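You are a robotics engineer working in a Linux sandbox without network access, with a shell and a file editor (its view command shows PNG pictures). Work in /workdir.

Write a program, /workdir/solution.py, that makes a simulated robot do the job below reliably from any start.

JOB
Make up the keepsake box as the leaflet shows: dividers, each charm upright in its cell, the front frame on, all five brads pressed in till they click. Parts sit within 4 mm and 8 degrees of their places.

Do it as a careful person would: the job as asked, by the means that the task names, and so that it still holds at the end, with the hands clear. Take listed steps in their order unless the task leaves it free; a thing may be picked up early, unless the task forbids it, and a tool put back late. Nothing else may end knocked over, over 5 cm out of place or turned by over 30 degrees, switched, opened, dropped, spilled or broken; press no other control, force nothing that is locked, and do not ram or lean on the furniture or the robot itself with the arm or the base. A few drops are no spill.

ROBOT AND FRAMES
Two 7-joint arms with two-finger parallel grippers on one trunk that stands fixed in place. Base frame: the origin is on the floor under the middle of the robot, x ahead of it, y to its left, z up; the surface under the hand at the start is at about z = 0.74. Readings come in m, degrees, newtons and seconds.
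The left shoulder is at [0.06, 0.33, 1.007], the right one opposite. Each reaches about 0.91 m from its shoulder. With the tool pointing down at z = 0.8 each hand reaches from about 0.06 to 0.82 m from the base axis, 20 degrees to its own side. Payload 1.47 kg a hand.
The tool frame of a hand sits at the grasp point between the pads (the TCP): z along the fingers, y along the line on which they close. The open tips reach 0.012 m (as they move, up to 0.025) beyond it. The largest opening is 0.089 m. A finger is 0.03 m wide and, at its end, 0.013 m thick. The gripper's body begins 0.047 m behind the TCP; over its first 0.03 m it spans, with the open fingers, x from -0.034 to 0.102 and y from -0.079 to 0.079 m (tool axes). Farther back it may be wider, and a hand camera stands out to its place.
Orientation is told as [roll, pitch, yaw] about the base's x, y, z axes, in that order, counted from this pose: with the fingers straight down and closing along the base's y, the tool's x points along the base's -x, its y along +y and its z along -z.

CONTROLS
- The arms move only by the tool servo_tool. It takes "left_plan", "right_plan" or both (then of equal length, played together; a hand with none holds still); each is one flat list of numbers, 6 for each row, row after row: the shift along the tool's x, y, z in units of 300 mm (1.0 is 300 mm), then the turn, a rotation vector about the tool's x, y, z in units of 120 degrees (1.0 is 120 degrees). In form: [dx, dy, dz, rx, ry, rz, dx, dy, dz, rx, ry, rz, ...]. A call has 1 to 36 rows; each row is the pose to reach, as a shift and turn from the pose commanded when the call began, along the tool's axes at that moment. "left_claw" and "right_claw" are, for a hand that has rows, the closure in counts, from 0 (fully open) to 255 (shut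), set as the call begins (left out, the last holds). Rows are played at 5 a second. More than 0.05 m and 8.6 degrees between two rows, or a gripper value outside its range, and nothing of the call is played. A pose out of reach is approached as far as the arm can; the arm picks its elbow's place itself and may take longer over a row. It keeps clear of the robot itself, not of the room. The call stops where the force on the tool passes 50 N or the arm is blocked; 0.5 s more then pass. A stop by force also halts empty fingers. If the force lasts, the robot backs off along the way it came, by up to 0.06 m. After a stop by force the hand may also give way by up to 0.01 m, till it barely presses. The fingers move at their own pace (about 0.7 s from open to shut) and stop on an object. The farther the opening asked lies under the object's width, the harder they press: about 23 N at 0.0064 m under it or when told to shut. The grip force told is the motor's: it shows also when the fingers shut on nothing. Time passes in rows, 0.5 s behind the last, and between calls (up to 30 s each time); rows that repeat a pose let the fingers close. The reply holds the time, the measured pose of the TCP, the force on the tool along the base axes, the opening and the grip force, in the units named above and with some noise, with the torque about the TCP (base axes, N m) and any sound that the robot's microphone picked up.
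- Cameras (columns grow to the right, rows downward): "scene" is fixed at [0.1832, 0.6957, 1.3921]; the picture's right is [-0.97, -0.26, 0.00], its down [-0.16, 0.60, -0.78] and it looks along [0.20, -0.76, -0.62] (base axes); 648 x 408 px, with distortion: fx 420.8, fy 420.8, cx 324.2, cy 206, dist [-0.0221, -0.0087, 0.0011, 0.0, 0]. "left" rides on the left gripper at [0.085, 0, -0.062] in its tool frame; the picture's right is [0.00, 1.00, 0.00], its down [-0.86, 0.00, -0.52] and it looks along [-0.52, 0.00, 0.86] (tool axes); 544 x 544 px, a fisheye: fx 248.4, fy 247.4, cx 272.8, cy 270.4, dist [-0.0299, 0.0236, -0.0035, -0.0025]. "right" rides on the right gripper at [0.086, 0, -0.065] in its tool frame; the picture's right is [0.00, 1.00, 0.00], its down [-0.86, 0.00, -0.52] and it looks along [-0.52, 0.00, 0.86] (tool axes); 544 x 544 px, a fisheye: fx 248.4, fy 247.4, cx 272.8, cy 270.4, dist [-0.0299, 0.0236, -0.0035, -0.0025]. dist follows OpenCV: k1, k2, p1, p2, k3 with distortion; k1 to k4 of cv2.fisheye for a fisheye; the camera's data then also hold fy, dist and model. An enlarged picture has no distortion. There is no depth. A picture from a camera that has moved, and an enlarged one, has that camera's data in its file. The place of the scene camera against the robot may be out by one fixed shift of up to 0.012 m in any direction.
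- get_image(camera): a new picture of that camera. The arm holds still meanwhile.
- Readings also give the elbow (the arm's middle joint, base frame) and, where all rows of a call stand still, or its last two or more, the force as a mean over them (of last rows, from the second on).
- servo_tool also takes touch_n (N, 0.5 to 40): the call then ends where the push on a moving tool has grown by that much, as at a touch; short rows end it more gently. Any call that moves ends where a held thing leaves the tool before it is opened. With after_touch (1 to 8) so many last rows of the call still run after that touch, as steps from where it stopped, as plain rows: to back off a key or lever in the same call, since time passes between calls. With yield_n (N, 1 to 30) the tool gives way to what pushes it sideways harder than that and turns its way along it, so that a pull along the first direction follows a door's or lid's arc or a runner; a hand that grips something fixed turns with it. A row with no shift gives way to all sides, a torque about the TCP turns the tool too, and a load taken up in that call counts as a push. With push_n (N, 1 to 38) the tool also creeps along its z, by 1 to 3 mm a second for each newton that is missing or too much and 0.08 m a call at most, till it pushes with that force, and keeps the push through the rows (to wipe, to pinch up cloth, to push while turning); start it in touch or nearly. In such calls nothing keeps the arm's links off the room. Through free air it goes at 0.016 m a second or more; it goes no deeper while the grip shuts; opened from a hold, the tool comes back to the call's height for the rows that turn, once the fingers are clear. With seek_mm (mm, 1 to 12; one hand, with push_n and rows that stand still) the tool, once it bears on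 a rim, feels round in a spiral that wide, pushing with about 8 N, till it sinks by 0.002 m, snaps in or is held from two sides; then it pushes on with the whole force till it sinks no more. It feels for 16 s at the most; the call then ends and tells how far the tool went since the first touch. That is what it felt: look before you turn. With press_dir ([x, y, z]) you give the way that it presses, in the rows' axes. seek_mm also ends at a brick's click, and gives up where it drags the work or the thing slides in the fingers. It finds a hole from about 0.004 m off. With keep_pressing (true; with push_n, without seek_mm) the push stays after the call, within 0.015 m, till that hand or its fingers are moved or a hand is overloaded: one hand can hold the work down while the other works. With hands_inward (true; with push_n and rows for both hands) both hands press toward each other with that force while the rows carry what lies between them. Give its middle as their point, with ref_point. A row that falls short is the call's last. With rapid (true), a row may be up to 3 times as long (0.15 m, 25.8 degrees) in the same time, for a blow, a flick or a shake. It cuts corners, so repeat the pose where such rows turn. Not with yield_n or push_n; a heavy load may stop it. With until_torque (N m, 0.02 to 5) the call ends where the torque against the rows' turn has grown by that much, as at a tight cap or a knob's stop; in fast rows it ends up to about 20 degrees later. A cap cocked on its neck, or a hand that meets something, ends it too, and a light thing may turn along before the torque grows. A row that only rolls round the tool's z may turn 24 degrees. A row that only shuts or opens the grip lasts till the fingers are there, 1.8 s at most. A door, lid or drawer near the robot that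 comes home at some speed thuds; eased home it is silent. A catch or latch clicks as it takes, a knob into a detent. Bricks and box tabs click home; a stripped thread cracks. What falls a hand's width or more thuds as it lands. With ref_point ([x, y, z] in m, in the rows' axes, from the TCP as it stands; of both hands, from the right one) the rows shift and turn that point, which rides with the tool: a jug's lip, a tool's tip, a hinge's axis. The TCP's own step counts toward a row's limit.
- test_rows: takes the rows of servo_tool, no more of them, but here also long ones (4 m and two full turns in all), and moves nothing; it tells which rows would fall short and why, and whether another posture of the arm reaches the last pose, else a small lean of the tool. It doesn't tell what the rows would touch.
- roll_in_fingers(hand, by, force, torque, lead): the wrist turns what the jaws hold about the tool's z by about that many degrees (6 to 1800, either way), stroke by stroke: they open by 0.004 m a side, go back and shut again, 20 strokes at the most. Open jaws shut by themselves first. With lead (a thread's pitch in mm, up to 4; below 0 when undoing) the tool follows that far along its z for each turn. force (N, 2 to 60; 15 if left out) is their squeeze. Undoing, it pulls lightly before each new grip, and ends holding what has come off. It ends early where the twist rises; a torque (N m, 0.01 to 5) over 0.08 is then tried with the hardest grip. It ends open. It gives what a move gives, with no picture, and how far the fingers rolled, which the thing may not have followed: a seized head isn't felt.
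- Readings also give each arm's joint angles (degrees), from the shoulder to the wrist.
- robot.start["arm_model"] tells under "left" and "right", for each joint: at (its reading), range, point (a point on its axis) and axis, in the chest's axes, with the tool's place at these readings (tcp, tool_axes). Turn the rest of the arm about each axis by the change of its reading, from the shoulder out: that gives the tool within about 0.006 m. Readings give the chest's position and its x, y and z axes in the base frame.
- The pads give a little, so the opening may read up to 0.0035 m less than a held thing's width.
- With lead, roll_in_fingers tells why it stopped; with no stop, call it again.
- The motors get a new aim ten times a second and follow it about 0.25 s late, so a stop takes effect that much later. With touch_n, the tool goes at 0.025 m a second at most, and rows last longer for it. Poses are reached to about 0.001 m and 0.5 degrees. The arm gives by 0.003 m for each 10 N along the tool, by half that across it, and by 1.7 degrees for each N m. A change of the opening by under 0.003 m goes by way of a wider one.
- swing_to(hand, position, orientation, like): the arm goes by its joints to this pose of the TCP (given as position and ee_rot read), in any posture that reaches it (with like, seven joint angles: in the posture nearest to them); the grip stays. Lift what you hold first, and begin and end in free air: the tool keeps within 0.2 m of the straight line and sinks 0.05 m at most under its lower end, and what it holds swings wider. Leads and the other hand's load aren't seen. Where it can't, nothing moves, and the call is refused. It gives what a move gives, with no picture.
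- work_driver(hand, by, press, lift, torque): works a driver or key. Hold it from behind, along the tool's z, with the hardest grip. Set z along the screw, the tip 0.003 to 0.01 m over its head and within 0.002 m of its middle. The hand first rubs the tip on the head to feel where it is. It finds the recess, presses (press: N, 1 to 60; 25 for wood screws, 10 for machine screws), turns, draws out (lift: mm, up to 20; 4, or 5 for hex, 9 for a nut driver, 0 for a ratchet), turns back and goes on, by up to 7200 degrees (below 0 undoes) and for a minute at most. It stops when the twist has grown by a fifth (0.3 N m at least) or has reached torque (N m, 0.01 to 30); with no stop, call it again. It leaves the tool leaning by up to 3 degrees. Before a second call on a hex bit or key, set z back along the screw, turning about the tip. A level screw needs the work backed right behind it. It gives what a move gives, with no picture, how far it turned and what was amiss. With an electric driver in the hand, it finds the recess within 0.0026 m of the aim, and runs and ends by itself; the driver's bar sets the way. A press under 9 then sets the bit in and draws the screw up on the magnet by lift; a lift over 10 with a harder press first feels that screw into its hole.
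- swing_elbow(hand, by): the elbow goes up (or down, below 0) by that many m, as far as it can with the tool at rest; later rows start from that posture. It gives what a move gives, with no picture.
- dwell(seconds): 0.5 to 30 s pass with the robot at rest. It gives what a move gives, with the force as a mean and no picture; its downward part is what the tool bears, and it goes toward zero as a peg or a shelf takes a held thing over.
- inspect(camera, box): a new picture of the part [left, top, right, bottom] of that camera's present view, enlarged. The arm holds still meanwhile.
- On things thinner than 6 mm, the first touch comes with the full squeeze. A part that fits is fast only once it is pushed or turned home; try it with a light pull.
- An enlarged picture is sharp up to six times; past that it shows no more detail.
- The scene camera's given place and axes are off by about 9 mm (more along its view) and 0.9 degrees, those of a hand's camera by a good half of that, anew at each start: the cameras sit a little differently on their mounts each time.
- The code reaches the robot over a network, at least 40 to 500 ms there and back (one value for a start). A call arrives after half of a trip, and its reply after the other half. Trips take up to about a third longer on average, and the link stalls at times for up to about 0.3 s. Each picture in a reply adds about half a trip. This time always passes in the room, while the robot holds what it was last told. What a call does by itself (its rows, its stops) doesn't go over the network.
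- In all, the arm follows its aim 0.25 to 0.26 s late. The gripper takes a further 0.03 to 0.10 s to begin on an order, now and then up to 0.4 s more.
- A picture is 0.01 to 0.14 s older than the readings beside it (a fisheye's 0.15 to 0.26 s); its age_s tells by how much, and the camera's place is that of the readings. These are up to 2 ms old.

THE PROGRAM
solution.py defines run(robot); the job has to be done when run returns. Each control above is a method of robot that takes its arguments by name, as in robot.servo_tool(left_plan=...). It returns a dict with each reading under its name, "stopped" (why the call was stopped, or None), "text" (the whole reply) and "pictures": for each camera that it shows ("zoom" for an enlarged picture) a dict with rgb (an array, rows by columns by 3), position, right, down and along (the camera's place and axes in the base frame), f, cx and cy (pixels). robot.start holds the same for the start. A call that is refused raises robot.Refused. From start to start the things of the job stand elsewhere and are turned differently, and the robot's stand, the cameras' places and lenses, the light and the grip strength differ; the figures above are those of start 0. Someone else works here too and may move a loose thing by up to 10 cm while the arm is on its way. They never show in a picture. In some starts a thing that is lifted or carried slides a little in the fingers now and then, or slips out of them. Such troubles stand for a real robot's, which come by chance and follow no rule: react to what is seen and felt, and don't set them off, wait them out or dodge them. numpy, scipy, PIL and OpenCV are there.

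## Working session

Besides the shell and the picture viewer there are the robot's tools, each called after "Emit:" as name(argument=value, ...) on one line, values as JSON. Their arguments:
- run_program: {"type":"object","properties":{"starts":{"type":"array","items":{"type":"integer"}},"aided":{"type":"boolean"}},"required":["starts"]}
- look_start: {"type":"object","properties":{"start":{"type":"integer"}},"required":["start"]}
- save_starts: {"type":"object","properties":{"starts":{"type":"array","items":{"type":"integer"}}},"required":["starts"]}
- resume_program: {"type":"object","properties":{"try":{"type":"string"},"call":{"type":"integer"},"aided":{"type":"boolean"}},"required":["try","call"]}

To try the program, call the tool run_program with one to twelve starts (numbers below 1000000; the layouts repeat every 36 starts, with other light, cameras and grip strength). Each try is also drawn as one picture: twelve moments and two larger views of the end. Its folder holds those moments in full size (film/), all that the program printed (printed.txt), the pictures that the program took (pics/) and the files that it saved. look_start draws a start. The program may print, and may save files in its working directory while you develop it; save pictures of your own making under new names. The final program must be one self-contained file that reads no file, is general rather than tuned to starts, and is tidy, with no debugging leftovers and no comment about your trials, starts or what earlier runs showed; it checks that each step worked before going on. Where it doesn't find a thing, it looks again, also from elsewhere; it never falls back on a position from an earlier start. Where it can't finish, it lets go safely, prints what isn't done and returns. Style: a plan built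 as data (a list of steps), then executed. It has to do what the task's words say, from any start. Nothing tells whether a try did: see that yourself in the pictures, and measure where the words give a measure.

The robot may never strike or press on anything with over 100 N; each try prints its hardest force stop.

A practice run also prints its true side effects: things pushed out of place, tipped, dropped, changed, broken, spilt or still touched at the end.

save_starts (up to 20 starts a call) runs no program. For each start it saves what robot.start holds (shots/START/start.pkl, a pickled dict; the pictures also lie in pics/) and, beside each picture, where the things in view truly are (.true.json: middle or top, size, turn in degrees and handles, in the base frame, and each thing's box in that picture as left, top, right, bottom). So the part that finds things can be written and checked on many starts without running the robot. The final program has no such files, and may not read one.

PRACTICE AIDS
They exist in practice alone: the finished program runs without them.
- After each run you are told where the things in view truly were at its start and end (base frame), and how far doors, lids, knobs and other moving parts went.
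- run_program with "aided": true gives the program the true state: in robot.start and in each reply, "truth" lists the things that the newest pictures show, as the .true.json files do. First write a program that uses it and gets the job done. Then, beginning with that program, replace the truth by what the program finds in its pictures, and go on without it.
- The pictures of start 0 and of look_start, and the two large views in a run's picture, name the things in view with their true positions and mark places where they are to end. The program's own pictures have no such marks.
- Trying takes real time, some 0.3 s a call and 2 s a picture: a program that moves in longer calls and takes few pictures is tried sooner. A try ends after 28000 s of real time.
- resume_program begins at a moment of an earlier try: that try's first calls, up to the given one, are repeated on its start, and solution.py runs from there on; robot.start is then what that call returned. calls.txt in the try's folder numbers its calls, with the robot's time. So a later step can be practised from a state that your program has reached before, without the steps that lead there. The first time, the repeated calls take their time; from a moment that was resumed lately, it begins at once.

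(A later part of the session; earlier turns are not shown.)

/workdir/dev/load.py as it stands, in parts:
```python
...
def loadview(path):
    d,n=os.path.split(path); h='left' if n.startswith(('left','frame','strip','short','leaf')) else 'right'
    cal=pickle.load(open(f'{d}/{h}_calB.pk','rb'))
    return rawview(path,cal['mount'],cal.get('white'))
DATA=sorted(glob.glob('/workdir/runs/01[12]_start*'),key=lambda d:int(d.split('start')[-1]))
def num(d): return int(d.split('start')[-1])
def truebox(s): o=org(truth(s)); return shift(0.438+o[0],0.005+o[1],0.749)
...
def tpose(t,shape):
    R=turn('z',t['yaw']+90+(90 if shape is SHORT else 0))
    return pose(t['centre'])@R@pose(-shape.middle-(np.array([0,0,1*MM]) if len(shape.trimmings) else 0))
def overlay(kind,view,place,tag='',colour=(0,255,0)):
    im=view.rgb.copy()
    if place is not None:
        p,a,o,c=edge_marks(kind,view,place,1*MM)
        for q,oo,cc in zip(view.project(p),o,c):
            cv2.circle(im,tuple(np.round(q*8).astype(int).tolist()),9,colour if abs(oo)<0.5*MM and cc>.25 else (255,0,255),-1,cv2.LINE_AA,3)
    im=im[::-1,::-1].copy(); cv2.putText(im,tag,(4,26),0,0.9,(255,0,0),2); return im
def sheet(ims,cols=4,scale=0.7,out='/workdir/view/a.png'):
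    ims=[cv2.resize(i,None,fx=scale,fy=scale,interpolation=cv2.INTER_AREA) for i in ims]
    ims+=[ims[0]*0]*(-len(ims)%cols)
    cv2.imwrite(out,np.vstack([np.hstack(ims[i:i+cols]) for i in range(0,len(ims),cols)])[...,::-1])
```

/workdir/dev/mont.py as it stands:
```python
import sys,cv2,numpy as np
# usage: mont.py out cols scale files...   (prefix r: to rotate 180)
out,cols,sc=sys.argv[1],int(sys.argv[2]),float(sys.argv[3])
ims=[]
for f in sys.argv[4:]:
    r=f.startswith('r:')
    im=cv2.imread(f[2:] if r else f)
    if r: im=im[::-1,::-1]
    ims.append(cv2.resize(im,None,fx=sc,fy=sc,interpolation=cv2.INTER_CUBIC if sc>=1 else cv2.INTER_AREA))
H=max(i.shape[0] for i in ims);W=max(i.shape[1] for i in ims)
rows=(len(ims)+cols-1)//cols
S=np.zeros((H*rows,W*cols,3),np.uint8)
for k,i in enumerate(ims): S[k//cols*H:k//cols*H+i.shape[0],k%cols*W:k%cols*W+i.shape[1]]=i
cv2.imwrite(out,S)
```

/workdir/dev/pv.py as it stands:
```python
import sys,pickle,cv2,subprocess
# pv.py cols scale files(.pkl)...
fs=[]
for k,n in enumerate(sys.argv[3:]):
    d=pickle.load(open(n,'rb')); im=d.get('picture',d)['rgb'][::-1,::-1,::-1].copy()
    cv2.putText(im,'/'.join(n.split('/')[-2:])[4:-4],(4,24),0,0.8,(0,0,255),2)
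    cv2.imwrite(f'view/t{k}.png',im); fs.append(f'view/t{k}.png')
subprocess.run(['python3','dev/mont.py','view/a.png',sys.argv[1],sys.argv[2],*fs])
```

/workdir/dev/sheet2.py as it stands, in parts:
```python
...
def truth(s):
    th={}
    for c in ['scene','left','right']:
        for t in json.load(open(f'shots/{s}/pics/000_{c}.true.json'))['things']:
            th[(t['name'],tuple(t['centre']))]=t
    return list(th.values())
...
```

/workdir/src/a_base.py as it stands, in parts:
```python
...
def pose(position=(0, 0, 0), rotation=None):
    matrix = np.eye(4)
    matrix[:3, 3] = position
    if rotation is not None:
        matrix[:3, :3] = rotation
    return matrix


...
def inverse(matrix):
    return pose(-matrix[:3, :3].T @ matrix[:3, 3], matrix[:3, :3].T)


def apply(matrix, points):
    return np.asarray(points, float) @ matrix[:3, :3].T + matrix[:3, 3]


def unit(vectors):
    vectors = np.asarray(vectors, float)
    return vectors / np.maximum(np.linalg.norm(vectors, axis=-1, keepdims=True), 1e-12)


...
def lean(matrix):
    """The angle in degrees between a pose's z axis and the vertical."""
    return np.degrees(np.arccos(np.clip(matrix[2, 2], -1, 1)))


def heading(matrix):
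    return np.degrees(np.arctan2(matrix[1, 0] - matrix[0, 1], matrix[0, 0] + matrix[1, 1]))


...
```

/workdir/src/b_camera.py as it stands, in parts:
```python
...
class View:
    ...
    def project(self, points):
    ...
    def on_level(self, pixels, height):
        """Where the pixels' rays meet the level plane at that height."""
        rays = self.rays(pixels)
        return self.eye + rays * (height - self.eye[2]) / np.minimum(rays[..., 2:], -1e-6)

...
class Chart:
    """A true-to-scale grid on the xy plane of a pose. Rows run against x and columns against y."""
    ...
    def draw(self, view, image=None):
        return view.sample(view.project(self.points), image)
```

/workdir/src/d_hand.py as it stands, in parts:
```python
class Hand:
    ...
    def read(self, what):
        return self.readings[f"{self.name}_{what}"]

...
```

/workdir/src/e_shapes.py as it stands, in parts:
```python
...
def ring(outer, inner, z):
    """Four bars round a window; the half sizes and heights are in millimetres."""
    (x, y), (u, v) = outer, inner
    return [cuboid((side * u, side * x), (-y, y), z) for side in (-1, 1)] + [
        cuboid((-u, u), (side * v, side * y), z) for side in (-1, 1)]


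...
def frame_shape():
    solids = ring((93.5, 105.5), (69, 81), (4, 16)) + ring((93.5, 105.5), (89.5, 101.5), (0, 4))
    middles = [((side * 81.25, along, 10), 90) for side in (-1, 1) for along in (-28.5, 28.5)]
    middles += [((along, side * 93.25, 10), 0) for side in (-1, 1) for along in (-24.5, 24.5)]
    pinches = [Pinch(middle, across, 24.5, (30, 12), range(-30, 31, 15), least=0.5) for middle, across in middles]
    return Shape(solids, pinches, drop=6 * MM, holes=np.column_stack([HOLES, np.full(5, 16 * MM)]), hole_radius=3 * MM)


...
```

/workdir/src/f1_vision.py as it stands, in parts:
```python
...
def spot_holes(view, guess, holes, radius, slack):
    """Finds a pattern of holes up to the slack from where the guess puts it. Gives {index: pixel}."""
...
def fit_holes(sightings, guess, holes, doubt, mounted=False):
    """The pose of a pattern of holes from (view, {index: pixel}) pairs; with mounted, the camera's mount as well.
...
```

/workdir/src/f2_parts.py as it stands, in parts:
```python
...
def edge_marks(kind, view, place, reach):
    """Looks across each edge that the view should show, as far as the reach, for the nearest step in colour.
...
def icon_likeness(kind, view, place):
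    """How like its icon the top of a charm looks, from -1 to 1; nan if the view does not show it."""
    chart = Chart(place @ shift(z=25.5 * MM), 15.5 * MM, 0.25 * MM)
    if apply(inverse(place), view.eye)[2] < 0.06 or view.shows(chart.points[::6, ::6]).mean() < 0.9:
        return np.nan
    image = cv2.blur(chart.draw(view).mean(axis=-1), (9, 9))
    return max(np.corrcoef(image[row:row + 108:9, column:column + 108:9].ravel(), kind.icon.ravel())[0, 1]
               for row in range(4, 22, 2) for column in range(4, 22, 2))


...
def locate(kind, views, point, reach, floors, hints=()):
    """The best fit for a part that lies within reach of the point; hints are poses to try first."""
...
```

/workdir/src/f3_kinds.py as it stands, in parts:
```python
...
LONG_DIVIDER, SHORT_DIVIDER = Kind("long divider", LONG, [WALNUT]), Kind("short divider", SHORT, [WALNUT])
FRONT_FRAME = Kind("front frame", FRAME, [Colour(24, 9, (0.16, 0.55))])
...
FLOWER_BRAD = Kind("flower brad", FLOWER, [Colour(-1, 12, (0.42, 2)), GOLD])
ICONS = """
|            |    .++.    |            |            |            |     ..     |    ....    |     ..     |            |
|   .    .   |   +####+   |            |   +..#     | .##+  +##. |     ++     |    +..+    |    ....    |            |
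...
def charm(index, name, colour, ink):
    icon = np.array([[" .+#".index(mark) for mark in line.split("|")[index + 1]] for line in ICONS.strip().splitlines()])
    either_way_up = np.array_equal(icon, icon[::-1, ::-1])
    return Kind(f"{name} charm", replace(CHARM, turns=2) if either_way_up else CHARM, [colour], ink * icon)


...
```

```bash
cd /workdir; python3 - <<'EOF'
import re
s=open('src/f3_kinds.py').read()
t=open('dev/icons13.txt').read()
s=re.sub(r'ICONS = """\n.*?"""','ICONS = """\n'+t+'"""',s,flags=re.S).replace('" .+#".index','" .:+*#".index')
open('src/f3_kinds.py','w').write(s)
s=open('src/f2_parts.py').read()
s=s.replace('''(9, 9))
    return max(np.corrcoef(image[row:row + 108:9, column:column + 108:9].ravel(), kind.icon.ravel())[0, 1]
               for row in range(4, 22, 2) for column in range(4, 22, 2))''','''(8, 8))
    return max(np.corrcoef(image[row:row + 104:8, column:column + 104:8].ravel(), kind.icon.ravel())[0, 1]
               for row in range(6, 23, 2) for column in range(6, 23, 2))''')
open('src/f2_parts.py','w').write(s)
EOF
cat dev/icons13.txt; python3 dev/t_charm.py 1 1 & 
cat > dev/t_big.py <<'EOF'
exec(open('/workdir/dev/load.py').read())
rng=np.random.default_rng(0); NV=int(sys.argv[1]); ims=[]
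for nm,tn,kind,reach in (('long','long divider',LONG_DIVIDER,.012),('short','short divider',SHORT_DIVIDER,.012),('frame','front frame',FRONT_FRAME,.03)):
  for d in DATA:
    s=num(d)
    if not os.path.exists(f'{d}/{nm}_1.pkl'): continue
    vs=[loadview(f'{d}/{nm}_{k}.pkl') for k in range(NV)]
    t=min((t for t in truth(s) if t['name']==tn),key=lambda t:np.linalg.norm(t['centre']-vs[0].meta['point']))
    p=np.array(t['centre'])+rng.normal(0,.004,3); p[2]=.749; t0=time.time()
    f=locate(kind,vs,p,reach,(0.74,0.749)); P,q=f.place,f.agreement
    e=(apply(P,kind.shape.middle)-t['centre'])*1000
    print(s,nm,e.round(1),'head %.1f yaw %.0f lean %.1f/%d q %.2f %.1fs'%(heading(P),t['yaw'],lean(P),t['tilt'],q,time.time()-t0))
    if s in (1,5,12,29): ims.append(overlay(kind,vs[-1],P,f'{s} {q:.2f}'))
sheet(ims,4,0.75,'/workdir/view/b.png')
EOF
python3 dev/t_big.py 1 > /tmp/big.txt; wait; cat /tmp/big.txt
```

```text
|             |   .:+*+:.   |             |   :...:     |             |     :+.     |     +:+.    |     ...     |             |
|   .     .   |  .+#####+.  |             |   ++:++.    | .*#*.  +#*: |    .+*+     |    + : +    |     . .     |  .....      |
|     . ..    |  +*******+  |             |  .+***+.    |.####* *####:|   .+###+    |    .: .:    |  .  . .. .  | .+***+..... |
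|    : + :.   | .*********. |         ++*.|  .+****.    |+#####*#####*|  .+#####+   |     .*:     |    .: :.    |:**********+:|
|   .  .  .   | .*********. |:*+.    +#**:|  .+****.    |+###########*|  :*******.  |      *      |   . + * ..  |+***********+|
|     :*:  .  | .****#****. | :###**###*  |   :***+.    |.###########:|  +#######:  |      *      |...:++*++:...|+****##*#***+|
|.:+:.*#*.:+:.| .*#######*. |  :##:**+#:  |   :****::.  | :#########* |  :*******:  |      +      |.    *#*    .|+****#*+*#**+|
|  .  :*:     |  :*#####*:  |   :##++##   |  .*******:  |  :#######*  |  :+******:  |      +      |...:++*++:...|+******+*#**+|
|   .  .  .   |   :*###*:.  |    .*###:   |  :******#:  |   :#####+   |  +*##**#*:  |      +      |  .. * + .   |+****#***#**+|
|   .: + :    |   .++:++.   |      ..     |  :******#:  |    :###+    |  +*##**#*:  |      +      |    .: :.    |+*****###***+|
|    .. .     |    :++*:    |             |  .*****##:  |     :#+     |  :*******:  |     .*      |  . .. .  .  |:***********+|
|   .     .   |    .***.    |             |  .+*****+.  |      +      | .+*****#*:  |     *#      |     . .     | ............|
|             |    .+*+.    |             |   .+**+:.   |             | .********+  |     :+      |     ...     |             |
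27 pink [-0.76  1.31  3.13  0.1  -8.25  0.78 16.    0.87  0.68  0.78  3.  ]
29 yellow [-0.02  0.03  1.97  0.36  0.    0.86  0.    0.98  0.71  0.86  1.  ]
29 green [ 0.07  0.07  2.07 -0.08  1.09  0.97  0.    0.98  0.51  0.54  2.  ]
116 median [-0.0309 -0.0328  0.0201 -0.0227  0.0067  0.8807  0.      0.9732  0.6988  0.5791  4.    ] 
std [0.3402 0.3284 0.4229 0.3106 0.4587 0.047  0.     0.0511 0.1946 0.1704 2.6389] q pct [0.753  0.8249 0.8809] 0.52s each
tilted 12 [-0.3303 -0.3154  0.1107  0.1234 -0.2331  0.8878 12.      0.9703  0.6806  0.5829  3.    ] [0.4489 0.6011 1.239  0.576  2.3047 0.0533 2.7487 0.043  0.1622 0.1773 1.9508]
blue snowflake min icon 0.82, min margin 0.00, other 0.61, q 0.81
yellow balloon min icon 0.97, min margin 0.20, other 0.86, q 0.83
green bird min icon 0.96, min margin 0.46, other 0.62, q 0.83
pink cat min icon 0.87, min margin 0.19, other 0.83, q 0.78
red heart min icon 0.94, min margin 0.54, other 0.61, q 0.82
cream birdcage min icon 0.96, min margin 0.16, other 0.89, q 0.71
teal key min icon 0.79, min margin 0.38, other 0.52, q 0.83
purple flower min icon 0.78, min margin 0.00, other 0.56, q 0.79
orange camera min icon 0.95, min margin 0.07, other 0.59, q 0.83
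1 long [0.2 0.  0. ] head -0.4 yaw -90 lean 0.0/0 q 0.87 0.5s
2 long [0.4 0.1 0.5] head 0.1 yaw -90 lean 2.2/0 q 0.82 1.9s
4 long [-0.2  0.   0. ] head 179.9 yaw -90 lean 0.0/0 q 0.90 0.4s
5 long [0.1 0.5 0. ] head 0.0 yaw -90 lean 0.0/0 q 0.90 0.4s
9 long [ 0.  -0.1  0. ] head 0.2 yaw -90 lean 0.0/0 q 0.83 0.4s
10 long [0.3 0.3 0.7] head 0.2 yaw -90 lean 2.3/0 q 0.86 0.6s
12 long [0.3 0.3 0. ] head -0.1 yaw -90 lean 0.0/0 q 0.90 0.5s
14 long [-0.1  0.3  0. ] head -0.0 yaw -90 lean 0.0/0 q 0.92 0.4s
25 long [-0.   0.4  0. ] head 0.1 yaw -90 lean 0.0/0 q 0.92 0.4s
27 long [0.1 0.6 0. ] head 0.1 yaw -90 lean 0.0/0 q 0.85 0.4s
29 long [0.4 0.2 0. ] head 0.1 yaw -90 lean 0.0/0 q 0.89 0.4s
31 long [0.2 0.2 0. ] head 0.1 yaw -90 lean 0.0/0 q 0.86 0.4s
35 long [-0.3  0.2  0. ] head -0.1 yaw -90 lean 0.0/0 q 0.91 0.5s
1 short [-42.    0.1   0. ] head 89.8 yaw -90 lean 0.0/180 q 0.84 0.4s
2 short [0.  0.4 0. ] head 89.8 yaw -90 lean 0.0/180 q 0.85 0.4s
4 short [-42.1  -0.2   0. ] head 90.1 yaw -90 lean 0.0/180 q 0.85 0.3s
5 short [-42.    0.5   0. ] head 89.8 yaw -90 lean 0.0/180 q 0.88 0.3s
9 short [-41.8   0.1   0. ] head 90.1 yaw -90 lean 0.0/180 q 0.86 0.4s
10 short [-42.3   0.8   0. ] head 90.0 yaw -90 lean 0.0/180 q 0.85 0.4s
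12 short [-41.8   0.7   0. ] head 89.6 yaw -90 lean 0.0/180 q 0.87 0.4s
14 short [-0.2  0.4  0. ] head 89.9 yaw -90 lean 0.0/180 q 0.88 0.4s
25 short [-0.   0.3  1. ] head 90.2 yaw -90 lean 2.7/180 q 0.91 0.4s
27 short [-42.1   0.    0. ] head 90.2 yaw -90 lean 0.0/180 q 0.85 0.4s
29 short [-42.   -0.2   0. ] head 90.0 yaw -90 lean 0.0/180 q 0.87 0.4s
31 short [-42.3  -0.1   0. ] head 90.0 yaw -90 lean 0.0/180 q 0.84 0.4s
35 short [-40.3   5.1   5.9] head 90.1 yaw -90 lean 0.0/180 q 0.83 0.3s
1 frame [-0.4  0.6  1.1] head 179.8 yaw -90 lean 0.0/0 q 0.63 1.8s
2 frame [-1.   0.3  1.3] head 179.8 yaw -90 lean 1.2/0 q 0.54 2.1s
4 frame [-0.2  0.5  0.1] head -179.8 yaw -90 lean 0.0/0 q 0.58 1.8s
5 frame [1.1 0.8 0.8] head 104.3 yaw -165 lean 0.8/0 q 0.69 1.9s
9 frame [3.3 0.6 2.7] head 0.1 yaw -90 lean 6.7/0 q 0.67 1.8s
10 frame [-0.8  0.8  1.6] head -0.0 yaw -90 lean 0.0/0 q 0.74 1.6s
12 frame [0.3 0.5 0.1] head 179.6 yaw -90 lean 0.0/0 q 0.57 1.7s
14 frame [0.2 0.6 0.7] head 180.0 yaw -90 lean 0.0/0 q 0.65 1.7s
25 frame [-0.5  0.6  1.1] head 0.2 yaw -90 lean 0.0/0 q 0.68 1.7s
27 frame [-0.4  0.5  0.1] head 0.1 yaw -90 lean 0.0/0 q 0.62 1.7s
29 frame [-0.  -0.1  0.1] head 0.1 yaw -90 lean 0.0/0 q 0.51 1.7s
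31 frame [-0.3  1.3  1.2] head 179.9 yaw -90 lean 0.0/0 q 0.61 1.7s
35 frame [0.9 0.4 0.1] head 0.1 yaw -90 lean 0.0/0 q 0.56 1.7s
```

View /workdir/view/b.png

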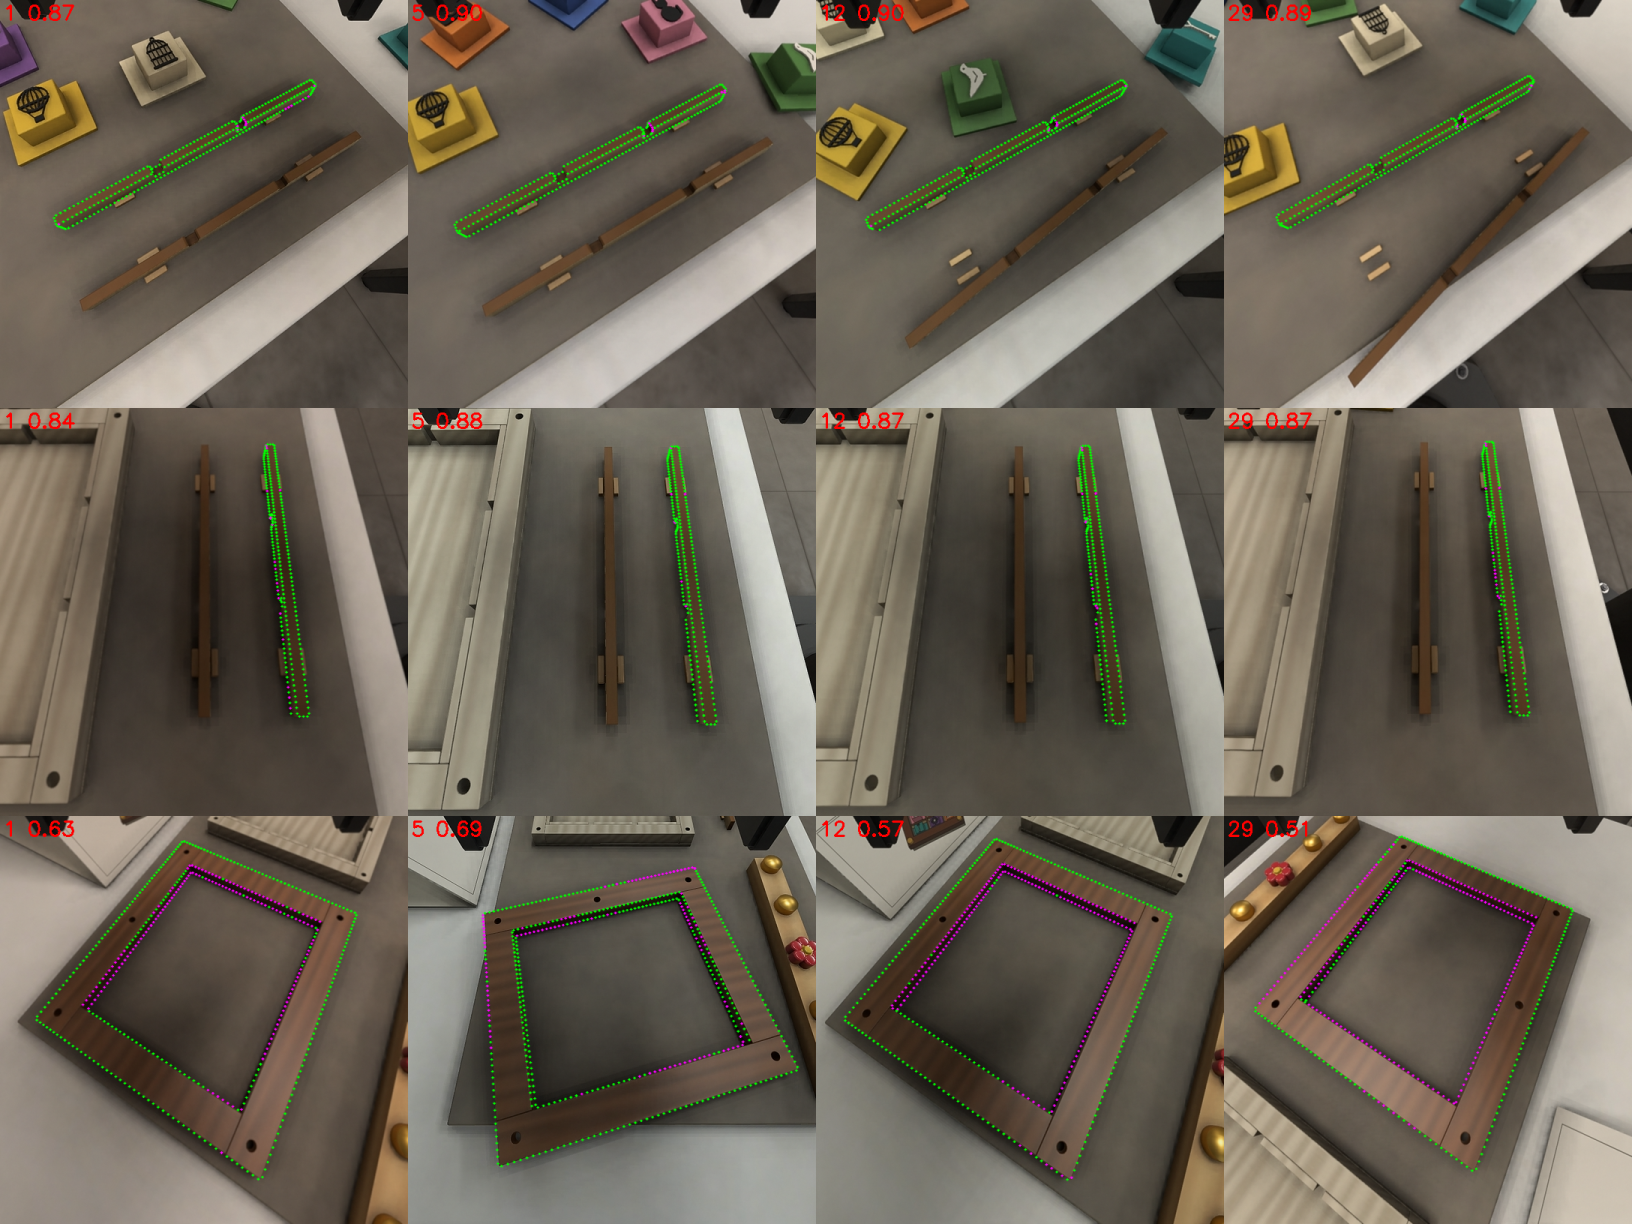

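```bash
cd /workdir; cat > dev/t_dim.py <<'EOF'
exec(open('/workdir/dev/load.py').read())
R={}; kind=FRONT_FRAME
for d in DATA:
    s=num(d); t=[t for t in truth(s) if t['name']=='front frame'][0]
    vs=[loadview(f'{d}/frame_{k}.pkl') for k in range(2)]
    P=tpose(t,FRAME); sg=[(v,spot_holes(v,P,FRAME.holes,3*MM,0.005)) for v in vs]
    P,_,mis=fit_holes(sg,P,FRAME.holes,[.01,.01,.01,.002,.002,.1]); print(s,[len(f) for v,f in sg],(P[:3,3]-t['centre'])*1000,mis*1000)
    for v in vs:
        p,a,o,c=edge_marks(kind,v,P,2*MM); l=apply(inverse(P),p)*1000; al=a@P[:3,:3]
        for q,aa,oo,cc in zip(l,al,o,c):
            k='x%.1f'%abs(q[0]) if round(abs(q[0]),1) in (69,93.5,89.5) else 'y%.1f'%abs(q[1])
            R.setdefault((k,round(q[2]),int(np.sign(round(aa[2]*2)))),[]).append((oo*1000,cc,aa[2]))
for k in sorted(R,key=str):
    r=np.array(R[k]); g=r[r[:,1]>.25]
    if len(g)>60: print(k,len(r),len(g),np.percentile(g[:,0],[15,50,85]).round(2),'az %.2f'%g[:,2].mean(),'clear %.2f'%r[:,1].mean())
EOF
python3 dev/t_dim.py; python3 dev/pv.py 4 0.75 runs/012_start{1,2,4,35}/strip0_0.pkl runs/012_start{1,2,4,35}/strip1_1.pkl runs/012_start{9,10,31,35}/strip2_0.pkl
```

```text
1 [5, 5] [ 0.0379  0.0671 -8.0254] 0.11322127417033281
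2 [5, 5] [-0.1341  0.2834 -7.8278] 0.2995961831278416
4 [5, 5] [-0.3384  0.2502 -8.5449] 0.2429881935753623
5 [5, 5] [ 0.1608  0.1458 -8.1951] 0.22084205443354937
9 [5, 5] [-0.118  -0.0741 -8.4594] 0.0698029391295022
10 [5, 5] [-0.2883  0.2993 -7.8876] 0.17502279494140582
12 [5, 5] [ 0.2277  0.0398 -8.5951] 0.16841579158758216
14 [5, 5] [-0.1198  0.4517 -8.253 ] 0.08495560666993449
25 [5, 5] [-0.2957  0.3362 -8.1305] 0.1956262557609468
27 [5, 5] [-0.0487  0.0707 -8.439 ] 0.11278404065910402
29 [5, 5] [-0.3831  0.2033 -8.3409] 0.1377475934340974
31 [5, 5] [-0.2516  0.2641 -8.4208] 0.4384926809064816
35 [5, 5] [ 0.2274  0.4001 -7.7772] 0.30179385949427623
('x69.0', 16, -1) 1189 1066 [-1.01 -0.62  0.27] az -0.44 clear 0.74
('x69.0', 16, 0) 492 492 [-0.96 -0.82 -0.62] az 0.07 clear 0.94
('x69.0', 4, -1) 1148 1127 [-1.26 -0.85  0.62] az -0.44 clear 0.79
('x69.0', 4, 0) 492 488 [-1.34 -0.98  0.78] az -0.09 clear 0.92
('x93.5', 0, 0) 106 106 [0.32 0.52 0.73] az -0.01 clear 0.92
('x93.5', 16, 0) 1113 1113 [0.21 0.48 0.72] az 0.11 clear 0.93
('x93.5', 16, 1) 1537 1537 [0.04 0.33 0.56] az 0.52 clear 0.95
('y105.5', 16, 0) 980 980 [0.1  0.33 0.64] az 0.13 clear 0.98
('y105.5', 16, 1) 1568 1568 [0.07 0.36 0.59] az 0.52 clear 0.96
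('y81.0', 16, -1) 1015 845 [-0.98 -0.64  0.31] az -0.47 clear 0.69
('y81.0', 16, 0) 567 559 [-1.39 -1.01 -0.64] az -0.05 clear 0.93
('y81.0', 4, -1) 1015 951 [-1.28 -0.93  0.6 ] az -0.46 clear 0.76
('y81.0', 4, 0) 490 453 [-1.35 -1.03 -0.64] az -0.10 clear 0.86
```

View /workdir/view/a.png

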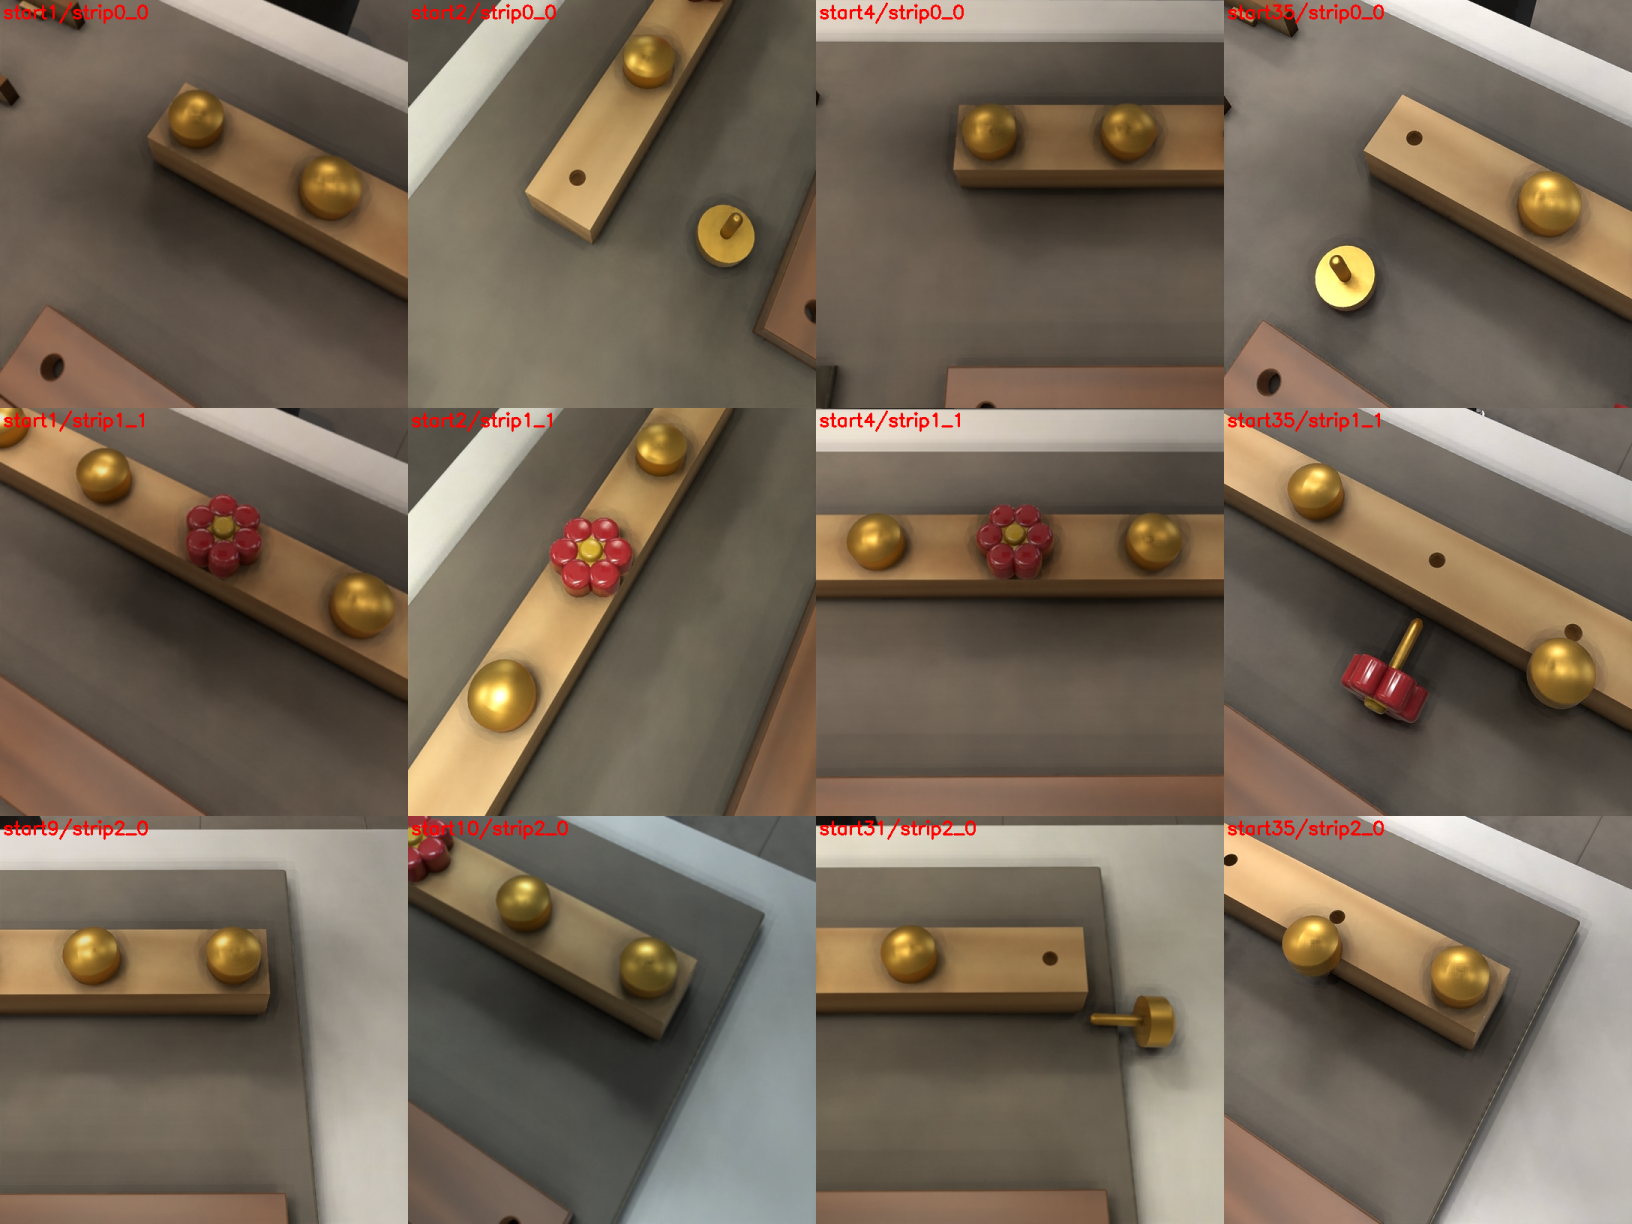

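```bash
cd /workdir; python3 - <<'EOF'
s=open('src/e_shapes.py').read()
s=s.replace('ring((93.5, 105.5), (69, 81), (4, 16)) + ring((93.5, 105.5), (89.5, 101.5), (0, 4))','ring((93.8, 105.8), (70, 82), (4, 16)) + ring((93.8, 105.8), (89.8, 101.8), (0, 4))')
s=s.replace('side * 81.25','side * 81.9').replace('side * 93.25','side * 93.9').replace('across, 24.5, (30, 12)','across, 23.8, (30, 12)')
open('src/e_shapes.py','w').write(s)
EOF
cat > dev/t_b0.py <<'EOF'
exec(open('/workdir/dev/load.py').read())
ims=[]
def crop(f,px,z,r=0.02):
    v=loadview(f); p=v.on_level(543-np.array(px,float)/0.75,z)
    a=unit(v.eye-p); x=unit(np.cross([0,0,1],a)); ch=Chart(pose(p,np.array([np.cross(x,a),x,a]).T),r,r/200)
    im=ch.draw(v).astype(np.uint8).copy(); print(f,p,np.degrees(np.arccos(a[2])))
    for k in range(0,401,50): im[k,::4]=255; im[::4,k]=255
    ims.append(im)
for k in (0,1): 
    v=loadview(f'runs/012_start31/strip2_0.pkl'); p=v.on_level(543-np.array([325,205.])/.75,0.75)
    w=loadview(f'runs/012_start31/strip2_{k}.pkl'); crop(f'runs/012_start31/strip2_{k}.pkl',(543-w.project(p))*.75,0.75)
for k in (0,1): 
    v=loadview(f'runs/012_start35/strip1_1.pkl'); p=v.on_level(543-np.array([170,260.])/.75,0.758)
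    w=loadview(f'runs/012_start35/strip1_{k}.pkl'); crop(f'runs/012_start35/strip1_{k}.pkl',(543-w.project(p))*.75,0.758)
for s,y in ((1,0),(1,.047)):
  for k in (0,1):
    p=apply(truebox(s),[-.157,.241+y,.026]); w=loadview(f'runs/012_start{s}/strip1_{k}.pkl'); crop(f'runs/012_start{s}/strip1_{k}.pkl',(543-w.project(p))*.75,p[2])
sheet(ims,4,1)
EOF
python3 dev/t_b0.py
```

```text
runs/012_start31/strip2_0.pkl [0.3963 0.3234 0.75  ] 22.000866676691327
runs/012_start31/strip2_1.pkl [0.3963 0.3234 0.75  ] 7.329741946756551
runs/012_start35/strip1_0.pkl [0.4147 0.25   0.758 ] 25.1066761774646
runs/012_start35/strip1_1.pkl [0.4147 0.25   0.758 ] 13.519239682044983
runs/012_start1/strip1_0.pkl [0.431 0.196 0.775] 21.44022584761655
runs/012_start1/strip1_1.pkl [0.431 0.196 0.775] 25.550478902655666
runs/012_start1/strip1_0.pkl [0.431 0.243 0.775] 9.064804284171338
runs/012_start1/strip1_1.pkl [0.431 0.243 0.775] 23.007533000397252
```

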